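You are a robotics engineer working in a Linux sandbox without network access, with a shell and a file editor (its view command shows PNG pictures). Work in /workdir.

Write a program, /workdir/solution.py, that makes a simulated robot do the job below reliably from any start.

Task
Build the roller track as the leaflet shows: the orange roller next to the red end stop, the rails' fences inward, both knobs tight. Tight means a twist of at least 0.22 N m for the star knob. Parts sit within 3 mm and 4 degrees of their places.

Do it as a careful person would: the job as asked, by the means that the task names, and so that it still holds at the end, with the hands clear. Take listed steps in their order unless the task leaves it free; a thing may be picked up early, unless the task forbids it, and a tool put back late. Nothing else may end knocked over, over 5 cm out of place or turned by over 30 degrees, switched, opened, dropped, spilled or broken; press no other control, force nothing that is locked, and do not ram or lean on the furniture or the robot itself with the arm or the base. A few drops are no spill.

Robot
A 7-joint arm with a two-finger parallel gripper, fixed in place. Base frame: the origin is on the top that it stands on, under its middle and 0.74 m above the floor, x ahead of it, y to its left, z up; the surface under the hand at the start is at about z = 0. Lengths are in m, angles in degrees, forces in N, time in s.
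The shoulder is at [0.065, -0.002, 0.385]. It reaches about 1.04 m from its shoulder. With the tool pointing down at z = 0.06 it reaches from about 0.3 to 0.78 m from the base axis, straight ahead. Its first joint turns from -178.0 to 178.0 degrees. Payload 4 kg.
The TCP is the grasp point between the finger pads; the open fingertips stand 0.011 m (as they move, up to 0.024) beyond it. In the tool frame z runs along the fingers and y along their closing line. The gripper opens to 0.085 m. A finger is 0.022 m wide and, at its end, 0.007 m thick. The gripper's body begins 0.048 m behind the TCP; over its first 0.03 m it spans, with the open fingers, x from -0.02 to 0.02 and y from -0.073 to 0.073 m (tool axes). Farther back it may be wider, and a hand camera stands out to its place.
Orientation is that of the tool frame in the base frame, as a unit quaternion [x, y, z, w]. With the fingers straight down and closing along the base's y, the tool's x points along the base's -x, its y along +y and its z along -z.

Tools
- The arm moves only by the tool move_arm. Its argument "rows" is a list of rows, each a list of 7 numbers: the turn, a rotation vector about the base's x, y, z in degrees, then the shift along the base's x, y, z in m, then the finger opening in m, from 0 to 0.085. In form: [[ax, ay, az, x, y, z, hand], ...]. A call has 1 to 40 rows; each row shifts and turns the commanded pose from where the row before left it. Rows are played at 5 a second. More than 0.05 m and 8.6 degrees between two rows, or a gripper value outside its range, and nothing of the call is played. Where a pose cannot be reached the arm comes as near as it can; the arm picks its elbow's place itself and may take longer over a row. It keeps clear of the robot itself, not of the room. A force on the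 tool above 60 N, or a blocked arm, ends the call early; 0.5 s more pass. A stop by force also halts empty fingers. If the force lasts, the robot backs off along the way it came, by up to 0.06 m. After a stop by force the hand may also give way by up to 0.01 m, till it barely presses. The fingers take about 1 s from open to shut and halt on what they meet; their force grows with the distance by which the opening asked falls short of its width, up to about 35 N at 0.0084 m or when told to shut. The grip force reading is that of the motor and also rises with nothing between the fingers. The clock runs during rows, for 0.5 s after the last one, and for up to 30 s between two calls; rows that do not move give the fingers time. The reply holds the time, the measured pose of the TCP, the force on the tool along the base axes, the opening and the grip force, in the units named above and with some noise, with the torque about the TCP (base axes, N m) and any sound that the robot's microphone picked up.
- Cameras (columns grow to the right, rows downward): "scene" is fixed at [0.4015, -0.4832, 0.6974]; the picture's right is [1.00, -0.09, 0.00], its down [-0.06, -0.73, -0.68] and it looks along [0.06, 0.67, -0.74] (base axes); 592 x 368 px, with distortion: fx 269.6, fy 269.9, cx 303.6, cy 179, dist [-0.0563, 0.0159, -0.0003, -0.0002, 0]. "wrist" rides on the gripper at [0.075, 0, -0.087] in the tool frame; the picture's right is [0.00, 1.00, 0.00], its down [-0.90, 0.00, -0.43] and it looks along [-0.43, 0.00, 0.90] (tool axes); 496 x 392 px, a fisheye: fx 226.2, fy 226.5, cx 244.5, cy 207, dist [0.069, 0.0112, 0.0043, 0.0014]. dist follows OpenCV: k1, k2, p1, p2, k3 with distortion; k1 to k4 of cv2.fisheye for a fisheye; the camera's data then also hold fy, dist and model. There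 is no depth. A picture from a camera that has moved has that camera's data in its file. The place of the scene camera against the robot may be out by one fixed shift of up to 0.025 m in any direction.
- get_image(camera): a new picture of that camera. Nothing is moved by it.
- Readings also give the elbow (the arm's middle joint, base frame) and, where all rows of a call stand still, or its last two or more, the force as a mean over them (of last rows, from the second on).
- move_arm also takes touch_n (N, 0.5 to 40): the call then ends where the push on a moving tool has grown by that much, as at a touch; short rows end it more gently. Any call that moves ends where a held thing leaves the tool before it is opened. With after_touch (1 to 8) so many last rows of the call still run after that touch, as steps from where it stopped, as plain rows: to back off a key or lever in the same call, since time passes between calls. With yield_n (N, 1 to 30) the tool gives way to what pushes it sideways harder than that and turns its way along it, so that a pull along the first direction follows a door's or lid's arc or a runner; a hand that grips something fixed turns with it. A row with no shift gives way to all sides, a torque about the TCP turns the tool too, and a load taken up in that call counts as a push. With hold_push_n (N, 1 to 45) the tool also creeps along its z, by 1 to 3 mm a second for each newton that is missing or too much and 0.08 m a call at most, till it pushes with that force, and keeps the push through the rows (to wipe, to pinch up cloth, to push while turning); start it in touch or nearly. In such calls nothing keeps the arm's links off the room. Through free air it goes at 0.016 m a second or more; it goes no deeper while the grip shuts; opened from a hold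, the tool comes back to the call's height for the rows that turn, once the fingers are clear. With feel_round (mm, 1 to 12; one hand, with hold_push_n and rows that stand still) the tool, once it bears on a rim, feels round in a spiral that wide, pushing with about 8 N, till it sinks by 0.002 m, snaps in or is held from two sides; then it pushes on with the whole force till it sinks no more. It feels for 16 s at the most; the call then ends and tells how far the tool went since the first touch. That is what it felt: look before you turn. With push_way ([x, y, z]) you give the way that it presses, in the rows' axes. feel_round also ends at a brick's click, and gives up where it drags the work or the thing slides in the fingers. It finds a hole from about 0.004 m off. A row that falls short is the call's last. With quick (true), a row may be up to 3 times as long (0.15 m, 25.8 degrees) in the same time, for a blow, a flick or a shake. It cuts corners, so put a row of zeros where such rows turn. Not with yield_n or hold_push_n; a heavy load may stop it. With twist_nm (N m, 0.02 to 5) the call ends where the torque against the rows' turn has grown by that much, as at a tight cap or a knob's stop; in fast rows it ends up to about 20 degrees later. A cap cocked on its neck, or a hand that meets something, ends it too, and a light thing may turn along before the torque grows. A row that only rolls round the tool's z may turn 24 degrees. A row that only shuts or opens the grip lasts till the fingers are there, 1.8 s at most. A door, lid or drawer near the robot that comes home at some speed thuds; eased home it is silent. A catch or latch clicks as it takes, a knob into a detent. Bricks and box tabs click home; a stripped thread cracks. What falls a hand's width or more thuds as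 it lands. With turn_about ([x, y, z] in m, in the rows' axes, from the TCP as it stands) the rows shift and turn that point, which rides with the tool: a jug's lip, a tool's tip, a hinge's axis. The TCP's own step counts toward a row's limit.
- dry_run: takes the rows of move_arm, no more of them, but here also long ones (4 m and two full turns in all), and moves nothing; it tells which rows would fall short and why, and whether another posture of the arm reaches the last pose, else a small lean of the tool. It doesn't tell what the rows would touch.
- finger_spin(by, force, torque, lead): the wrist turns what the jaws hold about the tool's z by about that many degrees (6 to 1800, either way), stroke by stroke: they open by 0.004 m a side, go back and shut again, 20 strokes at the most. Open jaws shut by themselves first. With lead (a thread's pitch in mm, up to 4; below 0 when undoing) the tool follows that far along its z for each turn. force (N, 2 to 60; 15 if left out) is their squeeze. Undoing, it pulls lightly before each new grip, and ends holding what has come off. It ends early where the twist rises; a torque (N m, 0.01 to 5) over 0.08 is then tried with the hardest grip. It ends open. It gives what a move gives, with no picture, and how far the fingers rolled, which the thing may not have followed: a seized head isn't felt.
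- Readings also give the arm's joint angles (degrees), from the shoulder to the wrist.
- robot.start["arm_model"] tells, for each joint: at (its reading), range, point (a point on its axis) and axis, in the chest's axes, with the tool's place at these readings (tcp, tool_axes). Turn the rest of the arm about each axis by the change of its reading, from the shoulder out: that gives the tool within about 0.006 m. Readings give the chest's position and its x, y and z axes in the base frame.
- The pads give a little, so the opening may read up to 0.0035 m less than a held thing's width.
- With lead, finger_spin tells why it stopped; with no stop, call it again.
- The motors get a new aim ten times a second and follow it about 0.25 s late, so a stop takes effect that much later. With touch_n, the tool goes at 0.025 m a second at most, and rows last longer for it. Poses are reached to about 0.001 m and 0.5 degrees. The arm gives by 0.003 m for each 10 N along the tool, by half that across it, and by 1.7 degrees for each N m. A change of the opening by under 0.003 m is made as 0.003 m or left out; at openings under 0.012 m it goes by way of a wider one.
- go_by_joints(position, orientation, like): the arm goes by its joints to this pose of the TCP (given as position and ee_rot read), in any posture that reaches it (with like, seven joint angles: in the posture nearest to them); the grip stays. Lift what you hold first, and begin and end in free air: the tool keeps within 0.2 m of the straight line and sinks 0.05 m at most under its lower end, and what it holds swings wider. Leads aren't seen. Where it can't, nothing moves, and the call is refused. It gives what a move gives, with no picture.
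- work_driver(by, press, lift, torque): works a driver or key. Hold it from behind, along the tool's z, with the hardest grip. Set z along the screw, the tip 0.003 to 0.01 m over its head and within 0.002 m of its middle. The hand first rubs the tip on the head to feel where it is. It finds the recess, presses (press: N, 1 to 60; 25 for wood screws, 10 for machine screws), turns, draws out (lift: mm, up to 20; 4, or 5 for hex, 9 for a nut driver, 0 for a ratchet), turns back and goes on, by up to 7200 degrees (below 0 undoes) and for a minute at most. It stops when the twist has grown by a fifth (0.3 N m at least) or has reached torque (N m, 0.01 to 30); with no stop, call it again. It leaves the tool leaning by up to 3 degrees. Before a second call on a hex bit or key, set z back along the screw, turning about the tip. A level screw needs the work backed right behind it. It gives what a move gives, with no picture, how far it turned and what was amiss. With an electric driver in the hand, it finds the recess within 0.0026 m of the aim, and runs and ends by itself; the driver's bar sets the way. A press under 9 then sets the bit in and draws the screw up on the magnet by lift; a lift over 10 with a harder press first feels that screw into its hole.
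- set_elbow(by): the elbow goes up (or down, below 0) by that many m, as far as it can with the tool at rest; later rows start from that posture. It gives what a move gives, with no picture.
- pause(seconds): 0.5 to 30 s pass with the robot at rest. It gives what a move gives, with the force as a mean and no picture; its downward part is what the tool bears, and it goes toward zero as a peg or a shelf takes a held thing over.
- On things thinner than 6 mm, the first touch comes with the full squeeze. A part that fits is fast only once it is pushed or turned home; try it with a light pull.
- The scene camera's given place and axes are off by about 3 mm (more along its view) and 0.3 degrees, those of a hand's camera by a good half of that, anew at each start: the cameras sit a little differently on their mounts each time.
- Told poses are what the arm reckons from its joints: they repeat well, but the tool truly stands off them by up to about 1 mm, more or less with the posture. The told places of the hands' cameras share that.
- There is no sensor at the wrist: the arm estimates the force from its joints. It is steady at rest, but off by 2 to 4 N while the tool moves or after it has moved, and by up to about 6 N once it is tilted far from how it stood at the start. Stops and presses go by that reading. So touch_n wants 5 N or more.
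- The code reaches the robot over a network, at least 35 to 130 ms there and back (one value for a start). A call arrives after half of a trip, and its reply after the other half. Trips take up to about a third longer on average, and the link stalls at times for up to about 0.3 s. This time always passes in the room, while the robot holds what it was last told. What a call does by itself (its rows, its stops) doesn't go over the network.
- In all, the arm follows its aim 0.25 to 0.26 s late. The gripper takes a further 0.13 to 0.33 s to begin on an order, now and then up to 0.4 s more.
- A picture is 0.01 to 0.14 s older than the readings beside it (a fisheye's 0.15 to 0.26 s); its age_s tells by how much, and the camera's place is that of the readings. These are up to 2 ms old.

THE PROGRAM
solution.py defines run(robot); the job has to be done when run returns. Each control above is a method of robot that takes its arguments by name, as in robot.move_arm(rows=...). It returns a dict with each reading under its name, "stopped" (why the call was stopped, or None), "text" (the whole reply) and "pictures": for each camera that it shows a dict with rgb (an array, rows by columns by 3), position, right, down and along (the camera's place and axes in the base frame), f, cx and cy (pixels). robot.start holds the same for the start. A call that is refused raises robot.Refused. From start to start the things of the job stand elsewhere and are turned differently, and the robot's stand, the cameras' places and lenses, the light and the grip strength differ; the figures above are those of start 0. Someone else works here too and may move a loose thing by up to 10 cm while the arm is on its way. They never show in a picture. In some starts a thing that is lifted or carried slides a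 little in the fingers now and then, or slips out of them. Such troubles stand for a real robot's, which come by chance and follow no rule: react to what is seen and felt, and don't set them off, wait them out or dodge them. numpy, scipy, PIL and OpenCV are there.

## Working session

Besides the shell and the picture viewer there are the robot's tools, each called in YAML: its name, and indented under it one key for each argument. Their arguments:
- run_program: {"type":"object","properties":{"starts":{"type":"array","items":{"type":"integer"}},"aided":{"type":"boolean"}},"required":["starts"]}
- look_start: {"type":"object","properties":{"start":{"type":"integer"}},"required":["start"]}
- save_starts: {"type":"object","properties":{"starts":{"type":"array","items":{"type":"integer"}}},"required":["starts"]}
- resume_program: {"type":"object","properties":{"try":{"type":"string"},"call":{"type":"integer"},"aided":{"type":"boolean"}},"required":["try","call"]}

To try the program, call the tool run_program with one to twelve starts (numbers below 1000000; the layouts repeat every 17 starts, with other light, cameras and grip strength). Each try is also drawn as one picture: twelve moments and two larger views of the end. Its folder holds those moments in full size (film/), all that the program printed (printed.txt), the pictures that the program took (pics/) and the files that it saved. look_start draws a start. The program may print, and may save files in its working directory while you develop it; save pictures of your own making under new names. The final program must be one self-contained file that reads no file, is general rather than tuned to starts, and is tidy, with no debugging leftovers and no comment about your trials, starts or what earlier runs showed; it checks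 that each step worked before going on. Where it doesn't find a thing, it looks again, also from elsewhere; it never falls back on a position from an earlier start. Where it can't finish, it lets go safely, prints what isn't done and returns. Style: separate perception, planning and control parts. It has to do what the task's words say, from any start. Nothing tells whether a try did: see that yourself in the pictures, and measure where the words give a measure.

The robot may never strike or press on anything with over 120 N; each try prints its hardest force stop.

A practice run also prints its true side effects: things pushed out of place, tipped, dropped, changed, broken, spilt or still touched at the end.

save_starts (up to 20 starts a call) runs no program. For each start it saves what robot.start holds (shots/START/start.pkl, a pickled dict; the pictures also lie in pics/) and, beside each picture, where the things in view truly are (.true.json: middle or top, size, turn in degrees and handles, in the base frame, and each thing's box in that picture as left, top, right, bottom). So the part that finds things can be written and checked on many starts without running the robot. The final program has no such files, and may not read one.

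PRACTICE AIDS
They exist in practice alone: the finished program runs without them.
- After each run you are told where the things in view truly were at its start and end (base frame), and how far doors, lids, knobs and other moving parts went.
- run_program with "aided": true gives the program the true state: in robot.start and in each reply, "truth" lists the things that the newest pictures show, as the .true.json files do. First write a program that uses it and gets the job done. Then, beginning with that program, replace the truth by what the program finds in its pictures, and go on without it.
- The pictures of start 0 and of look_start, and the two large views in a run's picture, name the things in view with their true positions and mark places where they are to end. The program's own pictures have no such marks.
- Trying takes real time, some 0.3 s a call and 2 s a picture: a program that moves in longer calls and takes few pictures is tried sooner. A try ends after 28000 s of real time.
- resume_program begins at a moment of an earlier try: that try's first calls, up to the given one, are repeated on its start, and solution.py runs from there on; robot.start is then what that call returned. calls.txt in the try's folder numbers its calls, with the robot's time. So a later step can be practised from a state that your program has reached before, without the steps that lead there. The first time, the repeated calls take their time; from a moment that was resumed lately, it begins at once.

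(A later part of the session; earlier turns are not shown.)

```bash
cd /workdir; cat src/3_planning.py; 
```

```text
# ======================================================================================
# Planning: reach, clearance, grips and routes
# ======================================================================================

SHOULDER = np.array([0.06, 0.0, 0.385])
WRIST_LENGTH = 0.3095
NEAREST, FARTHEST = 0.25, 0.712  # of the wrist from the shoulder
MODEST = np.array([0.62, 0.68])  # the most x and y of the hand in poses that are free to choose; walls may lie beyond
REARMOST = np.cos(np.radians(125))  # of the wrist's azimuth
MOST_SWIVEL = 150
DOWN = pose(roll=180)

FLOOR = 0.004  # the hand keeps this far above the bench, so that it misses the rack too
BERTH = {"leaflet": 0.012, "stand": 0.006}
GRIP_GAP, ROUTE_GAP = 0.002, 0.02
APPROACH, LIFT = 0.10, 0.045


def upright(x=0.0, y=0.0, z=0.0, yaw=0.0, pitch=0.0, roll=0.0):
    """A tool pose with the fingers down and the camera toward yaw; pitch leans the wrist that way too."""
    return pose(x, y, z, yaw, pitch, roll) @ DOWN


def backed(tool, distance):
    return tool @ pose(z=-distance)


def raised(tool, height):
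    return shifted(tool, height * UP)


def posture_of(tool):
    """The wrist's azimuth and radius about the shoulder, the TCP's height, and the hand's swivel, pitch and roll."""
    yaw, roll, pitch = Rotation.from_matrix((tool @ DOWN)[:3, :3]).as_euler("ZXY", degrees=True)
    x, y, _ = tool[:3, 3] - WRIST_LENGTH * tool[:3, 2] - SHOULDER
    azimuth = np.degrees(np.arctan2(y, x))
    return np.array([azimuth, np.hypot(x, y), tool[2, 3], wrap(yaw - azimuth), pitch, roll])


def tool_in(posture):
    azimuth, radius, height, swivel, pitch, roll = posture
    tool = upright(yaw=azimuth + swivel, pitch=pitch, roll=roll)
    tool[:3, 3] = SHOULDER + transform(pose(yaw=azimuth), [radius, 0, 0]) + WRIST_LENGTH * tool[:3, 2]
    tool[2, 3] = height
    return tool


def ceiling(postures):
    """The greatest height of the TCP that the arm reaches in each of the postures."""
    wrist_height = SHOULDER[2] + np.sqrt(np.maximum(FARTHEST ** 2 - postures[:, 1] ** 2, 0))
    return wrist_height - WRIST_LENGTH * np.cos(np.radians(postures[:, 4:])).prod(axis=1)


def in_reach(tool, give=0.0):
    wrist = tool[:3, 3] - WRIST_LENGTH * tool[:3, 2] - SHOULDER
    radius = np.hypot(*wrist[:2])
    return radius > NEAREST - give and np.linalg.norm(wrist) < FARTHEST + give and wrist[0] > REARMOST * radius - give


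def modest(tool):
    return in_reach(tool) and (np.abs([tool[:2, 3], backed(tool, WRIST_LENGTH)[:2, 3]]) < MODEST).all()


def strain(tool):
    """How awkward a pose is for the arm, in degrees of lean; inf where it is out of reach."""
    swivel = abs(posture_of(tool)[3])
    if not in_reach(tool) or swivel > MOST_SWIVEL:
        return np.inf
    return np.degrees(np.arccos(np.clip(-tool[2, 2], -1, 1))) + swivel / 30 + max(0, swivel - 110) / 3


@lru_cache(maxsize=64)
def hand_points(opening, spacing):
    return make_hand(opening).shell(spacing)


def clearance(tools, points, obstacles):
    """The least room that points of the tool frame have at any of the tool poses."""
    swept = np.vstack([transform(tool, points) for tool in tools])
    return min([swept[:, 2].min() - FLOOR] + [body.distance(swept).min() - BERTH.get(body.kind, 0) for body in obstacles])


def load_points(load):
    """Points all over a held part, which is posed in the tool frame."""
    return transform(load.pose, load.shell(0.01))


def moving_points(opening, load):
    return np.vstack([hand_points(round(opening, 3), 0.015)] + ([load_points(load)] if load else []))


def way_out(tool, opening, load, obstacles):
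    """Tool poses that lift a part just taken. Where something overhangs it, it is first drawn from under that."""
    low, points, options = raised(tool, 0.008), moving_points(opening, load), []
    for slide in [np.zeros(2)] + [slide for distance in np.arange(0.015, 0.13, 0.015) for slide in ring(distance, 12)]:
        drawn = [shifted(low, np.r_[share * slide, 0]) for share in np.linspace(0, 1, 6)]
        room = clearance([raised(drawn[-1], height) for height in np.arange(0.02, 0.14, 0.015)], load_points(load), obstacles)
        if not slide.any() or in_reach(drawn[-1]) and clearance(drawn, points, obstacles) > -0.002:
            options.append((room, [low, drawn[-1], raised(drawn[-1], LIFT - 0.008)]))
            if room > 0.012:
                break
    return max(options, key=lambda option: option[0])[1]


def with_room(tool, opening, load, obstacles):
    """The tool pose, raised as far as it takes for the hand and its load to be well clear."""
    points = moving_points(opening, load)
    return next((each for each in (raised(tool, height) for height in np.arange(0, 0.08, 0.01))
                 if clearance([each], points, obstacles) > 0.008), tool)


def plan_route(start, goal, winding, opening, load, obstacles):
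    """Tool poses that rise, swing round the shoulder and sink to the goal, as low as is well clear; None if no way is free.

    winding is the last joint's angle.
    """
    first, last, points = posture_of(start), posture_of(goal), moving_points(opening, load)
    first[3] = winding + wrap(first[3] - winding)
    count = int(np.max(np.abs(last - first) / [4, 0.03, np.inf, 7, 5, 5])) + 2
    shares = np.linspace(0, 1, count)
    detours = itertools.product(np.arange(0, 0.28, 0.03), (0, 0.04, 0.08, 0.12, -0.04))
    best, most_room = None, GRIP_GAP
    for rise, bulge in sorted(detours, key=lambda detour: detour[0] + 0.6 * abs(detour[1])):
        postures = first + np.outer(shares, last - first)
        postures[:, 1] += bulge * np.sin(np.pi * shares)
        postures[:, 2] = np.maximum(postures[:, 2], np.minimum(max(first[2], last[2]) + rise, ceiling(postures)))
        swing = [tool_in(posture) for posture in postures]
        if all(in_reach(tool, 0.012) for tool in swing[1:]):
            room = clearance(swing, points, obstacles)
            if room > ROUTE_GAP:
                return swing + [goal]
            if room > most_room + 0.002:
                best, most_room = swing + [goal], room
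    return best


def pinch(point, width, depth, yaw=0.0, pitch=0.0, roll=0.0):
    """The tool pose at which the fingertips, shut on that width, stand depth beyond the point."""
    return upright(*point, yaw, pitch, roll) @ pose(z=depth - fingertip(width))


def depth_for(drop, pitch):
    """The depth at which the lowest corner of a pitched fingertip is drop below the point."""
    return (drop - 0.011 * abs(np.sin(np.radians(pitch)))) / np.cos(np.radians(pitch))


def knob_pinch(yaw, pitch):
    return pinch([0, 0, KNOB_TOP - 0.002], KNOB_WIDTH, depth_for(0.0105, pitch), yaw, pitch)


# A hold lists the tool poses, in a part's frame, that give one and the same grip on it, the width that is gripped, and
# what that grip costs.
Hold = namedtuple("Hold", "tools width cost")
ROLLER_HOLDS = [Hold([pinch([x * way, 0, 0], 2 * ROLLER_RADIUS, depth, 90 - 90 * way, pitch, roll)
                      for way in (1, -1) for roll in sorted(range(-27, 28, 3), key=abs)], 2 * ROLLER_RADIUS, cost + 2000 * abs(x))
                for x in (0, -0.035, 0.035) for depth, cost in ((0.010, 0), (0.006, 6), (0.003, 20)) for pitch in range(-25, 26, 5)]
RAIL_HOLDS = [Hold([pinch([x, FENCE_LINE, FENCE_TOP - 0.005], RAIL_PLATE, depth_for(0.0095, pitch), yaw, pitch)], RAIL_PLATE, 600 * abs(x))
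              for x in (0, -0.02, 0.02) for yaw in (0, 180) for pitch in range(-24, 25, 3)]
KNOB_HOLDS = [Hold([knob_pinch(yaw, pitch) for yaw in range(0, 360, 60)], KNOB_WIDTH, 0) for pitch in range(-12, 31, 3)]

# A fallen rail may also be held by its plate, and a fallen knob by its head from any side or by its washer.
RAIL_RESCUES = [Hold([pose(x, y, z, roll=roll) @ pinch([0, 0, 0], RAIL_PLATE, depth_for(0.0095, pitch), yaw, pitch)], RAIL_PLATE, 600 * abs(x))
                for y, z, roll in ((FENCE_LINE, FENCE_TOP - 0.005, 0), (0.01, RAIL_PLATE / 2, -90))
                for x in (0, -0.025, 0.025, -0.05, 0.05) for yaw in (0, 180) for pitch in range(-24, 25, 12)]
KNOB_RESCUES = [Hold([pinch([0, 0, KNOB_TOP - 0.006], width, depth, first + yaw, pitch) for yaw in range(0, 360, 60)], width, cost)
                for first, width in ((0, KNOB_WIDTH), (30, KNOB_SPAN)) for pitch in range(-180, 180, 5)
                for depth, cost in ((0.008, 0), (0.003, 15), (-0.001, 30))]
KNOB_RESCUES += [Hold([pinch([0, 0, 0.001], 2 * WASHER_RADIUS, 0.009, yaw, pitch) for yaw in range(0, 360, 20)], 2 * WASHER_RADIUS, 45)
                 for pitch in range(150, 211, 10)]

# For each kind: its holds, the openings for taking and for letting go, and from where, in its seat's axes, the camera
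# shows both the held part and the seat.
Handling = namedtuple("Handling", "holds ready release lookout")
ROLLER_HANDLING = Handling(ROLLER_HOLDS, 0.044, 0.040, [0, 0, 0.04])
HANDLING = {
    "steel roller": ROLLER_HANDLING,
    "orange roller": ROLLER_HANDLING,
    "rail": Handling(RAIL_HOLDS, 0.022, 0.014, [0, -0.045, 0.05]),
    "knob": Handling(KNOB_HOLDS, 0.05, 0.049, [0, 0, 0.028]),
}

# For a kind that has an upper side: the holds for a fallen part, the hand's pitches and rolls for setting it down, and
# the tilt from which it still settles upright.
Righting = namedtuple("Righting", "holds leans steady")
RIGHTING = {
    "rail": Righting(RAIL_RESCUES, spots(range(-24, 25, 12), (-42, 0, 42)), 55),
    "knob": Righting(KNOB_RESCUES, spots(range(-70, 46, 5), [0]), 12),
}
FIRST_TURN = 60

# grasp is the tool's pose in the part's frame as it takes the part, and put its pose in the seat's frame as it lets go;
# a transfer with no seat ends on the bench, and its put is in the base frame.
Transfer = namedtuple("Transfer", "cost part seat hold grasp put")


def accessible(tool, widths, obstacles, gap=GRIP_GAP):
    """Whether the hand, at each of those openings, has room there, on the way in, and for lifting."""
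    tools = [tool, backed(tool, 0.02), backed(tool, 0.05), backed(tool, APPROACH), raised(tool, LIFT)]
    points = np.vstack([hand_points(width, 0.006) for width in widths])
    return all(in_reach(each, 0.01 - gap) for each in tools) and all(clearance([each], points, obstacles) > gap for each in tools)


def easiest(tools, place, twists, widths, obstacles, limit):
    """The least strain below limit, with its tool pose, at which the hand gets at a place and can twist it."""
    options = [(max(strain(place @ pose(yaw=twist) @ tool) for twist in twists), index) for index, tool in enumerate(tools)]
    for cost, index in sorted(options):
        if cost < limit and all(accessible(place @ pose(yaw=twist) @ tools[index], widths, obstacles) for twist in twists):
            return cost, tools[index]
    return np.inf, None


def plan_transfer(part, seat, target, obstacles):
    """The easiest way to take the part and to put it at target, the pose of its seat; None if there is none."""
    handling, best, limit = HANDLING[part.kind], None, np.inf
    twists = (0, -FIRST_TURN) if part.kind == "knob" else (0,)
    for hold in sorted(handling.holds, key=lambda hold: hold.cost + 100 * hold.tools[0][2, 2]):
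        taking, grasp = easiest(hold.tools, part.pose, (0,), (hold.width, handling.ready), obstacles, limit - hold.cost)
        if grasp is not None:
            putting, put = easiest(hold.tools, target, twists, (hold.width, handling.release), obstacles, limit - hold.cost - taking)
            if put is not None:
                limit = hold.cost + taking + putting
                best = Transfer(limit, part, seat, hold, grasp, put)
    return best


def plan_next(parts, targets, obstacles):
    """The transfer to make first; targets gives the poses of the free seats that parts of one kind are to fill."""
    def plan(part, seat):
        return plan_transfer(part, seat, targets[seat], [body for body in obstacles if body is not part])

    seats = list(targets)
    if len(seats) == len(parts) == 2:
        pairings = [[plan(part, seat) for part, seat in zip(order, seats)] for order in (parts, parts[::-1])]
        plans = min(pairings, key=lambda plans: sum(each.cost if each else 1e3 for each in plans))
    else:
        nearest_first = sorted(parts, key=lambda part: np.linalg.norm(part.position - targets[seats[0]][:3, 3]))
        plans = (plan(part, seat) for seat in seats for part in nearest_first)
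    return next(filter(None, plans), None)


def outward(point):
    return np.degrees(np.arctan2(point[1] - SHOULDER[1], point[0] - SHOULDER[0]))


def unrest(part):
    """What it costs to let go of a part that is posed so on the bench: it should settle upright, or else on its side."""
    angle, lengthwise = tilt(part.pose), abs(part.pose[2, 0]) * part.bounds.half[0]
    if angle < RIGHTING[part.kind].steady:
        return 3 * angle + 3000 * lengthwise
    return 400 + abs(angle - 85) if 72 < angle < 112 else np.inf


def plan_righting(part, sites, obstacles):
    """The transfer to one of those sites on the bench that leaves a fallen part most nearly upright; None if there is none."""
    handling, options = HANDLING[part.kind], []
    for hold in RIGHTING[part.kind].holds:
        tools = [tool for tool in hold.tools if modest(part.pose @ tool)]
        taking, grasp = easiest(tools, part.pose, (0,), (hold.width, handling.ready), obstacles, 60)
        for pitch, roll in RIGHTING[part.kind].leans if grasp is not None else ():
            tool = upright(pitch=pitch, roll=roll) @ pose(*-inverse(grasp)[:3, 3])
            cost = hold.cost + taking + 0.8 * np.hypot(pitch, roll) + unrest(part.at(tool @ inverse(grasp)))
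            if cost < np.inf:
                options.append((cost, hold, grasp, tool))
    for cost, hold, grasp, tool in sorted(options, key=lambda option: option[0]):
        load, widths = load_points(part.at(inverse(grasp))), (hold.width, handling.release)
        tool = raised(tool, -transform(tool, load)[:, 2].min())
        if clearance([tool], hand_points(handling.release, 0.006), []) > GRIP_GAP:
            # A part that is left on its side is easiest to take again with its top pointing away from the robot.
            puts = [pose(*site, 0, outward(site) + yaw) @ tool for site in sites for yaw in range(-150, 151, 30)]
            for put in sorted(filter(modest, puts), key=lambda put: strain(put) - 30 * (put @ inverse(grasp))[:2, 2] @ unit(put[:2, 3])):
                if strain(put) < np.inf and clearance([raised(put, 0.03)], load, obstacles) > 0.025 and accessible(put, widths, obstacles):
                    return Transfer(cost, part, None, hold, grasp, put)
    return None


def vantages(point, obstacles):
    """Tool poses from which the camera looks at the point from four sides, as far as the arm can get there."""
    for pitch, roll in ((-25, 0), (0, 25), (25, 0), (0, -25)):
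        tools = (pose(*point, outward(point), pitch + more, roll) @ upright(yaw=swivel) @ pose(-0.03, 0, -0.16)
                 for more in (0, 12, -12, 24, -24) for swivel in (0, 90, -90))
        free = (tool for tool in tools if modest(tool) and clearance([tool], moving_points(WIDE_OPEN, None), obstacles) > ROUTE_GAP)
        yield from itertools.islice(free, 1)


Strokes = namedtuple("Strokes", "pitch start end")


def plan_strokes(centre, obstacles):
    """The hand's pitch, and the yaws between which it turns a knob that is to end at centre; None if it can't."""
    points = np.vstack([hand_points(width, 0.006) for width in (KNOB_WIDTH, HANDLING["knob"].release)])
    yaws, options = outward(centre) + np.arange(120, -121, -10), []
    for pitch in (0, 8, 14, 18, 21, 25, 29):
        tools = [pose(*centre) @ knob_pinch(yaw, pitch) for yaw in yaws]
        runs, count = ndimage.label([in_reach(tool, 0.003) and clearance([tool], points, obstacles) > GRIP_GAP for tool in tools])
        for run in (yaws[runs == label] for label in range(1, count + 1)):
            span = (run[0] - run[-1]) // 60 * 60
            if span:
                options.append((span - 8 * pitch, Strokes(pitch, run.mean() + span / 2, run.mean() - span / 2)))
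        if options and options[-1][1].start - options[-1][1].end > 200:
            break
    return max(options)[1] if options else None
```

```bash
cd /workdir; cat src/4_control.py; cat dev/ed.py dev/trace.py dev/fault.py dev/build.sh
```

```text
# ======================================================================================
# Control: the arm with its fingers and its camera, and the moves that seat the parts
# ======================================================================================

class Setback(Exception):
    """Something did not go as planned; the step may be tried again."""


def told_pose(state):
    result = pose(*state["position"])
    result[:3, :3] = Rotation.from_quat(state["ee_rot"]).as_matrix()
    return result


def leg(start, end):
    """The turn (a rotation vector) and the shift from one pose to another, in the base's axes."""
    return np.r_[Rotation.from_matrix(end[:3, :3] @ start[:3, :3].T).as_rotvec(degrees=True), end[:3, 3] - start[:3, 3]]


class Arm:
    """Moves the tool through poses and keeps track of what it holds."""

    ROW_SHIFT, ROW_TURN, QUICK_TURN, CALL_ROWS = 0.045, 8.4, 16.5, 40
    UNWINDING_HEIGHT = 0.38
    TOUCH = {"touch_n": 7.0}
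    PRESS = {"hold_push_n": 7.0, "push_way": [0.0, 0.0, -1.0]}

    def __init__(self, robot):
        self.robot, self.state = robot, robot.start
        self.mount, self.bias = None, np.eye(4)
        self.aim, self.asked = self.tool, WIDE_OPEN  # the pose and the opening that the arm was last told
        self.load, self.gripped = None, 0.0  # the held part, posed in the tool frame, and the width that is gripped

    @property
    def tool(self):
        return told_pose(self.state) @ self.bias

    @property
    def opening(self):
        return self.state["grip_width"]

    @property
    def carried(self):
        return self.load.at(self.tool @ self.load.pose)

    def call(self, name, **arguments):
        try:
            return getattr(self.robot, name)(**arguments)
        except self.robot.Refused as refusal:
            raise Setback(f"{name} was refused: {refusal}") from refusal

    def play(self, path, **guards):
        """Goes through the tool poses, and tells whether it was stopped early."""
        rows, longest_turn = [], self.QUICK_TURN if guards.get("quick") else self.ROW_TURN
        for step in map(leg, [self.aim] + path[:-1], path):
            count = int(max(np.linalg.norm(step[:3]) / longest_turn, np.linalg.norm(step[3:]) / self.ROW_SHIFT)) + 1
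            rows += [(step / count).tolist() + [self.asked]] * count
        for first in range(0, len(rows), self.CALL_ROWS):
            self.state = self.call("move_arm", rows=rows[first:first + self.CALL_ROWS], **guards)
            if self.state["stopped"]:
                break
        stopped = bool(self.state["stopped"])
        self.aim = self.tool if stopped or "hold_push_n" in guards else path[-1]
        self.check_load()
        return stopped

    def check_load(self):
        if self.load and self.opening < 0.6 * self.gripped:
            kind, self.load = self.load.kind, None
            raise Setback(f"the {kind} slipped out of the fingers")

    def rest(self, seconds=0.5):
        self.state = self.call("pause", seconds=seconds)
        self.check_load()

    def follow(self, path, **guards):
        """Goes through tool poses that lie in free air."""
        stopped, self.aim = self.play(path, **guards), self.tool
        if stopped:
            self.rest(1.0)
        if stopped or np.linalg.norm(self.tool[:3, 3] - path[-1][:3, 3]) > 0.012:
            raise Setback("the arm was held up on its way")

    def unwind(self):
        """High above the bench, brings the arm back to its plain posture: the elbow up and the forearm unturned."""
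        self.play([raised(self.tool, max(0, self.UNWINDING_HEIGHT - self.tool[2, 3]))])
        azimuth = np.clip(posture_of(self.tool)[0], -70, 70)
        plain = tool_in([azimuth, 0.36, self.UNWINDING_HEIGHT, 0, 0, 0])
        self.state = self.call("go_by_joints", position=plain[:3, 3].tolist(), like=[float(azimuth), 15, 0, 100, 0, 65, 0],
                               orientation=Rotation.from_matrix(plain[:3, :3]).as_quat().tolist())
        self.aim = self.tool

    def travel(self, goal, obstacles):
        if not self.load and max(abs(self.state["joint angles"][joint]) for joint in (2, 4)) > 95:
            with suppress(Setback):
                self.unwind()
        route = plan_route(self.tool, goal, self.state["joint angles"][6], max(self.opening, self.asked), self.load, obstacles)
        if route is None:
            raise Setback("no clear way was found")
        self.follow(route)

    def feel_to(self, goal):
        """Goes slowly toward the goal till it touches something, and tells how far short of it the tool is."""
        self.play([goal], **self.TOUCH)
        return np.linalg.norm(self.tool[:3, 3] - goal[:3, 3])

    def set_opening(self, opening):
        self.load, self.asked = None, opening
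        self.play([self.aim])

    def shoot(self):
        """A picture of the hand's camera, taken at rest, and the tool's pose as told beside it."""
        self.rest()
        return self.call("get_image", camera="wrist")["pictures"]["wrist"], told_pose(self.state)

    def look(self):
        picture, told = self.shoot()
        view = View(picture, self.opening, self.mount)
        self.bias, self.aim = inverse(told) @ view.tool, view.tool
        return view


def above(arm, goal):
    return arm.tool[2, 3] - goal[2, 3]


def lay_roller(arm, goal, _):
    """Lowers the axles into their slots, and tells whether they went in; on a slot's rim they stay 0.012 m too high."""
    arm.follow([raised(goal, 0.018)])
    arm.feel_to(raised(goal, -0.001))
    return above(arm, goal) < 0.009


def lay_rail(arm, goal, doubt):
    """Lowers the rail over its stud, felt for within doubt mm, and onto its pins, and tells whether it lies on the beam."""
    arm.follow([raised(goal, 0.042), raised(goal, 0.032)])
    arm.follow([raised(goal, 0.021)])
    arm.feel_to(raised(goal, -0.001))
    if above(arm, goal) > 0.010:
        arm.play([arm.aim] * 3, feel_round=doubt, **arm.PRESS)
    if 0.002 < above(arm, goal) < 0.010:
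        stud = arm.carried.position
        arm.play([turned(arm.aim, stud, angle) for angle in (0, 0.8, 1.6, 0.8, 0, -0.8, -1.6, -0.8, 0)], **arm.PRESS)
    return above(arm, goal) < 0.0038


def start_knob(arm, goal, doubt):
    """Lowers the knob over its stud, felt for within doubt mm, and starts the thread, and tells whether it went on."""
    arm.follow([raised(goal, 0.019)])
    arm.feel_to(raised(goal, THREAD_LENGTH - 0.001))
    if above(arm, goal) > THREAD_LENGTH + 0.002:
        arm.play([arm.aim] * 3, feel_round=doubt, **arm.PRESS)
    if above(arm, goal) > THREAD_LENGTH + 0.002:
        return False
    arm.play([turned(arm.aim, arm.carried.position, angle) for angle in np.linspace(0, -FIRST_TURN, 9)], **arm.PRESS)
    return above(arm, goal) > 0.002


class Screwer:
    """Turns a knob down its stud stroke by stroke, and keeps track of the knob's axis, height and turn."""

    # Readings of the twist hold up to 0.3 N m of the wrist's own friction.
    ALERT_TWIST, PRISING_TWIST, TIGHT_TWIST = 0.6, 0.4, 0.85
    NUDGE, LAST_STRETCH = 5.0, 90.0

    def __init__(self, arm, strokes, knob, bottom):
        self.arm, self.strokes, self.bottom = arm, strokes, bottom
        self.centre, self.yaw = knob.position.copy(), heading(knob.pose)
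        self.yaw += self.way_back()
        self.to_go = (self.centre[2] - bottom) / THREAD_PITCH * 360
        self.twists = []

    def way_back(self):
        """The widest turn back after which the fingers meet the knob's flats again."""
        return (self.strokes.start + 8 - self.yaw) // 60 * 60

    def tool_at(self, yaw):
        return pose(*self.centre) @ knob_pinch(yaw, self.strokes.pitch)

    def arc(self, end):
        return [self.tool_at(yaw) for yaw in np.linspace(self.yaw, end, int(abs(end - self.yaw) / 16) + 2)[1:]]

    def recentre(self):
        """The shut fingers draw the hand onto the knob's axis along their closing line."""
        closing = self.arm.tool[:2, 1]
        self.centre[:2] += closing * (closing @ (self.arm.tool - self.tool_at(self.yaw))[:2, 3])

    def turn(self, end, **guards):
        """Turns the gripped knob to that yaw, and tells whether it got there."""
        stopped = self.arm.play(self.arc(end), **guards)
        middle = (self.yaw + end) / 2
        reached = middle + wrap(heading(self.arm.tool @ DOWN) - middle) if stopped else end
        self.to_go -= self.yaw - reached
        self.centre[2], self.yaw = self.bottom + max(0, self.to_go) * THREAD_PITCH / 360, reached
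        return not stopped

    def resists(self):
        """Turns on by a few small steps, and tells whether the knob resists as a tight one does.

        Its lobes prise the fingers apart only at about 0.4 N m; a strong grip gives way later still.
        """
        for _ in range(4):
            if self.yaw > self.strokes.end - self.NUDGE:
                self.turn(self.yaw - self.NUDGE)
                self.twists.append(self.arm.state["ft_torque"][2])
                prised = self.arm.opening > KNOB_WIDTH + 0.0009
                if prised and np.mean(self.twists[-2:]) > self.PRISING_TWIST or np.mean(self.twists[-3:]) > self.TIGHT_TWIST:
                    return True
        return False

    def stroke(self):
        """Grips the knob and turns it as far as the arm can, and tells whether it got tight on the way."""
        self.arm.set_opening(0.0)
        if not KNOB_WIDTH - 0.003 < self.arm.opening < KNOB_WIDTH + 0.006:
            raise Setback("the fingers did not shut on the knob")
        self.recentre()
        self.twists = [0.0]
        while self.yaw > self.strokes.end + 1:
            free_to = max(self.strokes.end, self.yaw - self.to_go + self.LAST_STRETCH)
            ran_freely = free_to < self.yaw - 1 and self.turn(free_to, quick=True, twist_nm=self.ALERT_TWIST)
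            if not ran_freely and self.resists():
                return True
        self.recentre()
        return False

    def tighten(self):
        if self.arm.feel_to(self.tool_at(self.yaw)) > 0.003:
            raise Setback("the fingers met something on their way to the knob")
        while not self.stroke():
            if self.to_go < -540:
                raise Setback("the knob does not get tight")
            self.arm.set_opening(HANDLING["knob"].release)
            start = self.yaw + self.way_back()
            self.arm.follow(self.arc(start), quick=True)
            self.yaw = start
        if self.to_go > 540:
            raise Setback("the knob resists before it is down on its rail")
def sub(f,a,b):
    f='/workdir/src/'+{1:'1_models.py',2:'2_perception.py',3:'3_planning.py',4:'4_control.py',5:'5_job.py'}[f]
    s=open(f).read(); assert s.count(a)==1,(f,a,s.count(a)); open(f,'w').write(s.replace(a,b))
def between(f,a,z,b):
    f='/workdir/src/'+{1:'1_models.py',2:'2_perception.py',3:'3_planning.py',4:'4_control.py',5:'5_job.py'}[f]
    s=open(f).read(); assert s.count(a)==1,(f,a,s.count(a)); i=s.index(a); j=s.index(z,i+len(a)) if z else len(s); open(f,'w').write(s[:i]+b+s[j:])


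# ---- development trace (not part of the final file) ----
import pickle, sys, time, traceback
_T = {'lines': [], 'views': [], 'fits': [], 'truth': [], 'n': 0, 'state': None}
np.set_printoptions(precision=2, suppress=True, linewidth=220)
def _log(*a): _T['lines'].append(' '.join(str(x) for x in a))
def _mm(o): return np.r_[o[:3] * 1000, o[3:]]
class _Robot:
    def __init__(s, r): s.r = r; s.start = r.start; s.Refused = r.Refused
    def __getattr__(s, name):
        def call(**k):
            out = getattr(s.r, name)(**k); _T['n'] += 1
            if out.get('truth'): _T['truth'].append((_T['n'], out['truth']))
            if 'position' in out:
                _T['state'] = out; who = [f.name for f in traceback.extract_stack()[-7:-1] if f.name not in ('play', '_pl', 'call', 'advance', 'run', 'build', 'fit_next')]
                extra = [l for l in out['text'].split('\n') if l.split(':')[0] not in ('time', 'position', 'ee_rot', 'force', 'mean force', 'ft_torque', 'grip_width', 'grip_force', 'joint angles', 'elbow', 'chest position', 'chest axes', "joints allow a turn about the tool's z of")]
                p = posture_of(told_pose(out))
                _log(f"#{_T['n']} {out['time']:.1f} {'.'.join(who)} {len(k.get('rows', []))}", [x for x in k if x not in ('rows', 'seconds', 'push_way') and k[x]] or '', out['position'], 'y%.1f p%.1f r%.1f' % (wrap(p[0] + p[3]), p[4], p[5]), 'F', out['force'], 'T', out['ft_torque'], 'g', out['grip_width'], out['grip_force'], 'J', [int(j) for j in out['joint angles']], *[e.replace('the force on the tool changed by as much as was asked', 'touch').split('; the commanded')[0] for e in extra])
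            return out
        return call
_View_init = View.__init__
def _vi(self, picture, opening, mount):
    _View_init(self, picture, opening, mount); self.number = len(_T['views']); _T['views'].append((picture, opening, tuple(mount), _T['n']))
View.__init__ = _vi
_fit = fit
def fit(body, views, others, slack, reach=10):
    r = _fit(body, views, others, slack, reach); who = [f.name for f in traceback.extract_stack()[-6:-1]]
    if 'identify' in who: _T.setdefault('idf', []).append(r)
    elif body.kind != 'fingers':
        _T['fits'].append((views[0].number, body.kind, body.pose, r.body.pose, [(o.kind, o.pose) for o in others], list(slack), reach, r.support, who))
        if 'search' not in who: _log(f"    fit{len(_T['fits']) - 1} v{views[0].number} {who[-2]}.{who[-1]} {body.kind} s{r.support:.2f} n{r.seen} moved", _mm(offset(body.pose, r.body.pose)), 'at', np.round(r.body.position * 1000, 1), round(heading(r.body.pose), 1))
    return r
_play = Arm.play
def _pl(self, path, **g):
    r = _play(self, path, **g)
    _T['lines'][-1] += ' miss ' + str(np.round(np.r_[leg(path[-1], self.tool)[3:] * 1000, leg(path[-1], self.tool)[:3]], 1)); return r
Arm.play = _pl
_stock = Bench.take_stock
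def _ts(self, views):
    t = time.process_time(); _stock(self, views); _log('    stock %.1fs' % (time.process_time() - t), [(b.kind, *np.round(b.position, 3).tolist(), round(heading(b.pose))) for b in self.bodies()[1:]], 'lacks', {k: self.lacks(k) for k in HANDLING if self.lacks(k)})
Bench.take_stock = _ts
def _desc(b): return '%s tilt %.0f z %s x %s' % ((transform(b.pose, b.bounds.place[:3, 3]) * 1000).round(), tilt(b.pose), b.pose[:3, 2].round(2), b.pose[:3, 0].round(2))
_identify = identify
def identify(model, point, views, others):
    t = time.process_time(); _T['idf'] = []; r = _identify(model, point, views, others); f = best_of(_T['idf'][-4:])
    _T.setdefault('hunts', []).append((model.kind, point, [v.number for v in views], [(o.kind, o.pose) for o in others], f.body.pose, f.support))
    _log('    HUNT%d' % (len(_T['hunts']) - 1), model.kind, (point * 1000).round(), len(views), 'views %.0fs s%.2f n%d' % (time.process_time() - t, f.support, f.seen), _desc(f.body), 'OK' if r else 'no'); return r
_hunt = Job.hunt
def _hu(self, kind, views, cleared):
    _T.setdefault('surveys', []).append((kind, [v.number for v in views], [(o.kind, o.pose) for o in self.bench.bodies()], _T['n'], len(_T.get('hunts', [])))); return _hunt(self, kind, views, cleared)
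Job.hunt = _hu
_right = plan_righting
def plan_righting(part, sites, obstacles):
    t = time.process_time(); r = _right(part, sites, obstacles)
    _log('    RIGHT %.0fs' % (time.process_time() - t), _desc(part), *([] if r is None else ['take', posture_of(part.pose @ r.grasp), 'put', posture_of(r.put), 'w', r.hold.width, r.hold.cost, '->', _desc(part.at(r.put @ inverse(r.grasp)))])); return r
_unwind = Arm.unwind
def _uw(self): _log('    UNWIND'); _unwind(self)
Arm.unwind = _uw
_print = print
def print(*a): _log('PRINT', *a); _print(*a)
_run = run
def run(robot):
    t = time.time()
    try: _run(_Robot(robot))
    except Exception: _log(traceback.format_exc()); raise
    finally:
        _log('real time', time.time() - t, 'cpu', time.process_time())
        open('trace.txt', 'w').write('\n'.join(_T['lines']) + '\n'); pickle.dump({k: _T.get(k, []) for k in ('views', 'fits', 'truth', 'hunts', 'surveys')}, open('trace.pkl', 'wb'))


# ---- development only: checks that are made to fail ----
_F = {'rng': None, 'plan': None, 'n': Counter()}
def _due(name):
    _F['n'][name] += 1
    hit = (name, _F['n'][name]) in _F['plan']
    if hit: print('FAULT', name, _F['n'][name])
    return hit
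_build = Job.build
def _bu(self):
    r = np.random.default_rng(int(self.arm.state['pictures']['wrist']['rgb'].sum()))
    _F['plan'] = {('confirm', int(r.integers(1, 19))), ('held', int(r.integers(1, 10))), ('inspect', int(r.integers(1, 8))), ('stroke', int(r.integers(1, 20))), ('lay', int(r.integers(1, 8)))}
    _build(self)
Job.build = _bu
_confirm = Bench.confirm
def _cf(self, part, view):
    if _due('confirm'):
        self.loose.remove(part); self.doubted.append(part.middle); raise Setback('the part is not where it was seen')
    return _confirm(self, part, view)
Bench.confirm = _cf
_fit_held = fit_held
def fit_held(*a):
    r = _fit_held(*a); return r._replace(support=0) if _due('held') else r
_check_seated = Job.check_seated
def _cs(self, seat, place):
    _check_seated(self, seat, place)
    if _due('inspect'): raise Setback(f"the {seat.name} is not to be seen in its seat")
Job.check_seated = _cs
_recentre = Screwer.recentre
def _rc(self):
    if self.arm.asked == 0 and not getattr(self, 'flip', 0) and _due('stroke'): raise Setback("the fingers did not shut on the knob")
    self.flip = 1 - getattr(self, 'flip', 0); _recentre(self)
Screwer.recentre = _rc
_put = Job.put
def _pu(self, transfer):
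    r = _put(self, transfer)
    if transfer.seat.kind != 'knob' and _due('lay'):
        self.arm.follow([raised(self.arm.tool, 0.03)]); raise Setback(f"the {transfer.seat.name} does not go into its seat")
    return r
Job.put = _pu
cd /workdir; if [ "$1" = final ]; then cat src/[1-5]*.py > solution.py; elif [ "$1" = drop ]; then cat src/[1-5]*.py dev/trace.py dev/drop.py > solution.py; echo "$2" >> solution.py; else cat src/[1-5]*.py dev/trace.py > solution.py; fi; python3 -m py_compile solution.py && wc -l solution.py
```

```bash
cd /workdir; grep -n "HUNT\|RIGHT\|PRINT\|stock" runs/024_start11/trace.txt | cut -c1-330 | head -70; sed -n 270,296p src/2_perception.py
```

```text
11:    stock 30.0s [('leaflet', 0.54, 0.101, -0.0, -4), ('orange roller', 0.332, 0.486, 0.018, -1), ('rail', 0.418, -0.204, 0.0, -6), ('rail', 0.307, -0.137, 0.0, -180), ('knob', 0.206, -0.23, 0.0, -4), ('knob', 0.309, -0.357, 0.0, 19), ('steel roller', 0.332, 0.542, 0.015, -1), ('steel roller', 0.332, 0.315, 0.015, 179), ('stee
30:PRINT FAULT lay 1
32:PRINT Setback: the steel roller 1 does not go into its seat
47:    stock 30.9s [('leaflet', 0.539, 0.106, -0.0, -4), ('rack', 0.332, 0.314, 0.018, 180), ('orange roller', 0.331, 0.485, 0.017, 180), ('rail', 0.419, -0.204, 0.0, -6), ('rail', 0.308, -0.135, 0.0, -180), ('knob', 0.308, -0.357, 0.0, 18), ('knob', 0.205, -0.231, 0.0, -5), ('steel roller', 0.332, 0.54, 0.015, -1), ('steel roll
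87:PRINT FAULT held 3
88:PRINT Setback: the steel roller does not sit in the fingers as it should
103:    stock 27.5s [('leaflet', 0.541, 0.101, -0.0, -4), ('rack', 0.332, 0.314, 0.018, 180), ('rack', 0.332, 0.314, 0.018, 180), ('rack', 0.332, 0.37, 0.019, 0), ('orange roller', 0.332, 0.486, 0.018, 179), ('rail', 0.419, -0.202, 0.0, -6), ('rail', 0.309, -0.133, 0.0, -180), ('knob', 0.205, -0.23, 0.0, -1), ('knob', 0.308, -0.
116:    HUNT0 steel roller [332. 432.  17.] 4 views 5s s0.61 n692 [331. 428.  19.] tilt 0 z [-0.01  0.    1.  ] x [-1.    0.01 -0.01] OK
169:PRINT FAULT inspect 3
170:PRINT Setback: the steel roller 3 is not to be seen in its seat
182:    stock 26.4s [('leaflet', 0.54, 0.104, -0.0, -4), ('rack', 0.332, 0.314, 0.018, 180), ('rack', 0.332, 0.314, 0.018, 180), ('rack', 0.332, 0.37, 0.019, 0), ('rack', 0.332, 0.37, 0.018, 0), ('rack', 0.332, 0.539, 0.018, 0), ('orange roller', 0.332, 0.486, 0.017, -1), ('rail', 0.419, -0.204, 0.0, -6), ('rail', 0.308, -0.136,
191:    HUNT1 steel roller [343. 114.  41.] 4 views 7s s0.46 n758 [335. 110.  38.] tilt 0 z [-0.  0.  1.] x [ 1.   -0.01  0.  ] OK
245:PRINT FAULT confirm 16
246:PRINT Setback: the part is not where it was seen
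258:    stock 20.3s [('leaflet', 0.542, 0.102, 0.0, -4), ('rack', 0.332, 0.314, 0.018, 180), ('rack', 0.332, 0.314, 0.018, 180), ('rack', 0.332, 0.37, 0.019, 0), ('rack', 0.332, 0.37, 0.018, 0), ('rack', 0.332, 0.539, 0.018, 0), ('rack', 0.333, 0.426, 0.018, 0), ('orange roller', 0.334, 0.486, 0.019, 0), ('rail', 0.42, -0.203, 0
268:    HUNT2 orange roller [334. 486.  19.] 4 views 5s s0.70 n609 [332. 483.  19.] tilt 1 z [0.01 0.   1.  ] x [ 1.   -0.01 -0.01] OK
301:    stock 20.4s [('leaflet', 0.541, 0.102, -0.0, -4), ('rack', 0.332, 0.314, 0.018, 180), ('rack', 0.332, 0.314, 0.018, 180), ('rack', 0.332, 0.37, 0.019, 0), ('rack', 0.332, 0.37, 0.018, 0), ('rack', 0.332, 0.539, 0.018, 0), ('rack', 0.333, 0.426, 0.018, 0), ('rack', 0.332, 0.483, 0.018, 0), ('rail', 0.418, -0.204, 0.0, -6)
308:PRINT Setback: the rail is not where it was seen
320:    stock 25.1s [('leaflet', 0.54, 0.106, -0.0, -5), ('rack', 0.332, 0.314, 0.018, 180), ('rack', 0.332, 0.314, 0.018, 180), ('rack', 0.332, 0.37, 0.019, 0), ('rack', 0.332, 0.37, 0.018, 0), ('rack', 0.332, 0.539, 0.018, 0), ('rack', 0.333, 0.426, 0.018, 0), ('rack', 0.332, 0.483, 0.018, 0), ('rail', 0.375, -0.253, 0.0, -5),
332:PRINT Setback: the rail slipped out of the fingers
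345:    stock 21.6s [('leaflet', 0.541, 0.102, -0.0, -4), ('rack', 0.332, 0.314, 0.018, 180), ('rack', 0.332, 0.314, 0.018, 180), ('rack', 0.332, 0.37, 0.019, 0), ('rack', 0.332, 0.37, 0.018, 0), ('rack', 0.332, 0.539, 0.018, 0), ('rack', 0.333, 0.426, 0.018, 0), ('rack', 0.332, 0.483, 0.018, 0), ('rail', 0.404, -0.183, 0.0, 8),
354:    HUNT3 rail [ 306. -128.    9.] 4 views 21s s0.77 n1292 [ 305. -131.    8.] tilt 2 z [0.   0.03 1.  ] x [-1.   -0.01  0.  ] OK
378:PRINT Setback: the hand can't get at the rail
390:    stock 28.6s [('leaflet', 0.541, 0.101, -0.0, -4), ('rack', 0.332, 0.314, 0.018, 180), ('rack', 0.332, 0.314, 0.018, 180), ('rack', 0.332, 0.37, 0.019, 0), ('rack', 0.332, 0.37, 0.018, 0), ('rack', 0.332, 0.539, 0.018, 0), ('rack', 0.333, 0.426, 0.018, 0), ('rack', 0.332, 0.483, 0.018, 0), ('rail', 0.307, -0.137, 0.0, -18
391:PRINT Setback: the hand can't get at the rail
403:    fit674 v109 take_stock.locate_frame frame s0.65 n832 moved [-1.22 -1.53  1.82 -0.01  0.13 -0.06] at [332.5 104.    1.8] -90.2
404:    stock 27.3s [('leaflet', 0.54, 0.106, -0.0, -5), ('rack', 0.332, 0.314, 0.018, 180), ('rack', 0.332, 0.314, 0.018, 180), ('rack', 0.332, 0.37, 0.019, 0), ('rack', 0.332, 0.37, 0.018, 0), ('rack', 0.332, 0.539, 0.018, 0), ('rack', 0.333, 0.426, 0.018, 0), ('rack', 0.332, 0.483, 0.018, 0), ('rail', 0.308, -0.135, 0.0, -180
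405:PRINT Setback: the hand can't get at the rail
417:    stock 28.0s [('leaflet', 0.541, 0.101, -0.0, -4), ('rack', 0.332, 0.314, 0.018, 180), ('rack', 0.332, 0.314, 0.018, 180), ('rack', 0.332, 0.37, 0.019, 0), ('rack', 0.332, 0.37, 0.018, 0), ('rack', 0.332, 0.539, 0.018, 0), ('rack', 0.333, 0.426, 0.018, 0), ('rack', 0.332, 0.483, 0.018, 0), ('knob', 0.206, -0.231, 0.0, 57)
426:    HUNT4 rail [ 304. -124.   10.] 4 views 18s s0.79 n1294 [ 305. -131.    9.] tilt 0 z [-0.    0.01  1.  ] x [-1.   -0.01 -0.  ] OK
427:PRINT Setback: the hand can't get at the rail
439:    stock 28.8s [('leaflet', 0.54, 0.104, -0.0, -4), ('rack', 0.332, 0.314, 0.018, 180), ('rack', 0.332, 0.314, 0.018, 180), ('rack', 0.332, 0.37, 0.019, 0), ('rack', 0.332, 0.37, 0.018, 0), ('rack', 0.332, 0.539, 0.018, 0), ('rack', 0.333, 0.426, 0.018, 0), ('rack', 0.332, 0.483, 0.018, 0), ('rail', 0.307, -0.136, 0.0, -180
440:PRINT Setback: the hand can't get at the rail
452:    fit800 v128 take_stock.locate_frame frame s0.65 n743 moved [-0.21  2.12  1.11 -0.17  0.05 -0.12] at [335.9 102.9   1.1] -90.3
453:    stock 28.9s [('leaflet', 0.542, 0.102, -0.0, -4), ('rack', 0.332, 0.314, 0.018, 180), ('rack', 0.332, 0.314, 0.018, 180), ('rack', 0.332, 0.37, 0.019, 0), ('rack', 0.332, 0.37, 0.018, 0), ('rack', 0.332, 0.539, 0.018, 0), ('rack', 0.333, 0.426, 0.018, 0), ('rack', 0.332, 0.483, 0.018, 0), ('rail', 0.308, -0.135, 0.0, -18
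454:PRINT Setback: the hand can't get at the rail
466:    stock 31.4s [('leaflet', 0.541, 0.101, -0.0, -4), ('rack', 0.332, 0.314, 0.018, 180), ('rack', 0.332, 0.314, 0.018, 180), ('rack', 0.332, 0.37, 0.019, 0), ('rack', 0.332, 0.37, 0.018, 0), ('rack', 0.332, 0.539, 0.018, 0), ('rack', 0.333, 0.426, 0.018, 0), ('rack', 0.332, 0.483, 0.018, 0), ('rail', 0.309, -0.133, 0.0, -18
467:PRINT Setback: the hand can't get at the rail
479:    stock 27.1s [('leaflet', 0.54, 0.106, -0.0, -5), ('rack', 0.332, 0.314, 0.018, 180), ('rack', 0.332, 0.314, 0.018, 180), ('rack', 0.332, 0.37, 0.019, 0), ('rack', 0.332, 0.37, 0.018, 0), ('rack', 0.332, 0.539, 0.018, 0), ('rack', 0.333, 0.426, 0.018, 0), ('rack', 0.332, 0.483, 0.018, 0), ('rail', 0.308, -0.136, 0.0, -180
480:PRINT Setback: the hand can't get at the rail
492:    stock 30.7s [('leaflet', 0.542, 0.101, -0.0, -4), ('rack', 0.332, 0.314, 0.018, 180), ('rack', 0.332, 0.314, 0.018, 180), ('rack', 0.332, 0.37, 0.019, 0), ('rack', 0.332, 0.37, 0.018, 0), ('rack', 0.332, 0.539, 0.018, 0), ('rack', 0.333, 0.426, 0.018, 0), ('rack', 0.332, 0.483, 0.018, 0), ('knob', 0.205, -0.231, 0.0, -2)
501:    HUNT5 rail [ 305. -121.   11.] 4 views 20s s0.77 n1298 [ 305. -132.    9.] tilt 1 z [0.   0.02 1.  ] x [-1.   -0.01  0.  ] OK
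502:PRINT Setback: the hand can't get at the rail
505:PRINT Not done: right rail not fitted, right knob not fitted, left knob not fitted
    "orange roller": roller_pattern("orange"),
    "rail": Pattern([("yellow", 0.008, spots([-0.125, 0.0, 0.125], [0.0])),
                     ("yellow", 0.008, spots(spread(0.135, 0.03), [-0.012, 0.012])),
                     ("dull", 0.008, spots([-0.155, 0.155], [-0.01, 0.01]))], 180, 0.6),
    "knob": Pattern([("slate", KNOB_TOP, ring(0.006, 3)), ("not slate", KNOB_TOP, ring(0.026, 12)),
                     ("slate", KNOB_TOP, ring(0.012, 8)), ("not slate", KNOB_TOP, ring(0.034, 12))], 1, 0.35),
}


class Mosaic:
    """The bench from above, pieced together from the nearest of some views."""

    CELL = 0.0025

    def __init__(self, views):
        self.views, self.levels = views, {}
        eyes = np.array([view.eye for view in views])
        margin = 1.2 * eyes[:, 2].max()
        self.corner = eyes[:, :2].min(axis=0) - margin
        self.shape = np.ceil((eyes[:, :2].max(axis=0) + margin - self.corner) / self.CELL).astype(int)
        self.tones = [tones(view) for view in views]
        self.hidden = [self.hidden_pixels(view) for view in views]

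    @staticmethod
    def hidden_pixels(view):
        width, height = view.size
        pixels = np.stack(np.meshgrid(np.arange(1.5, width, 4), np.arange(1.5, height, 4)), axis=-1)
```

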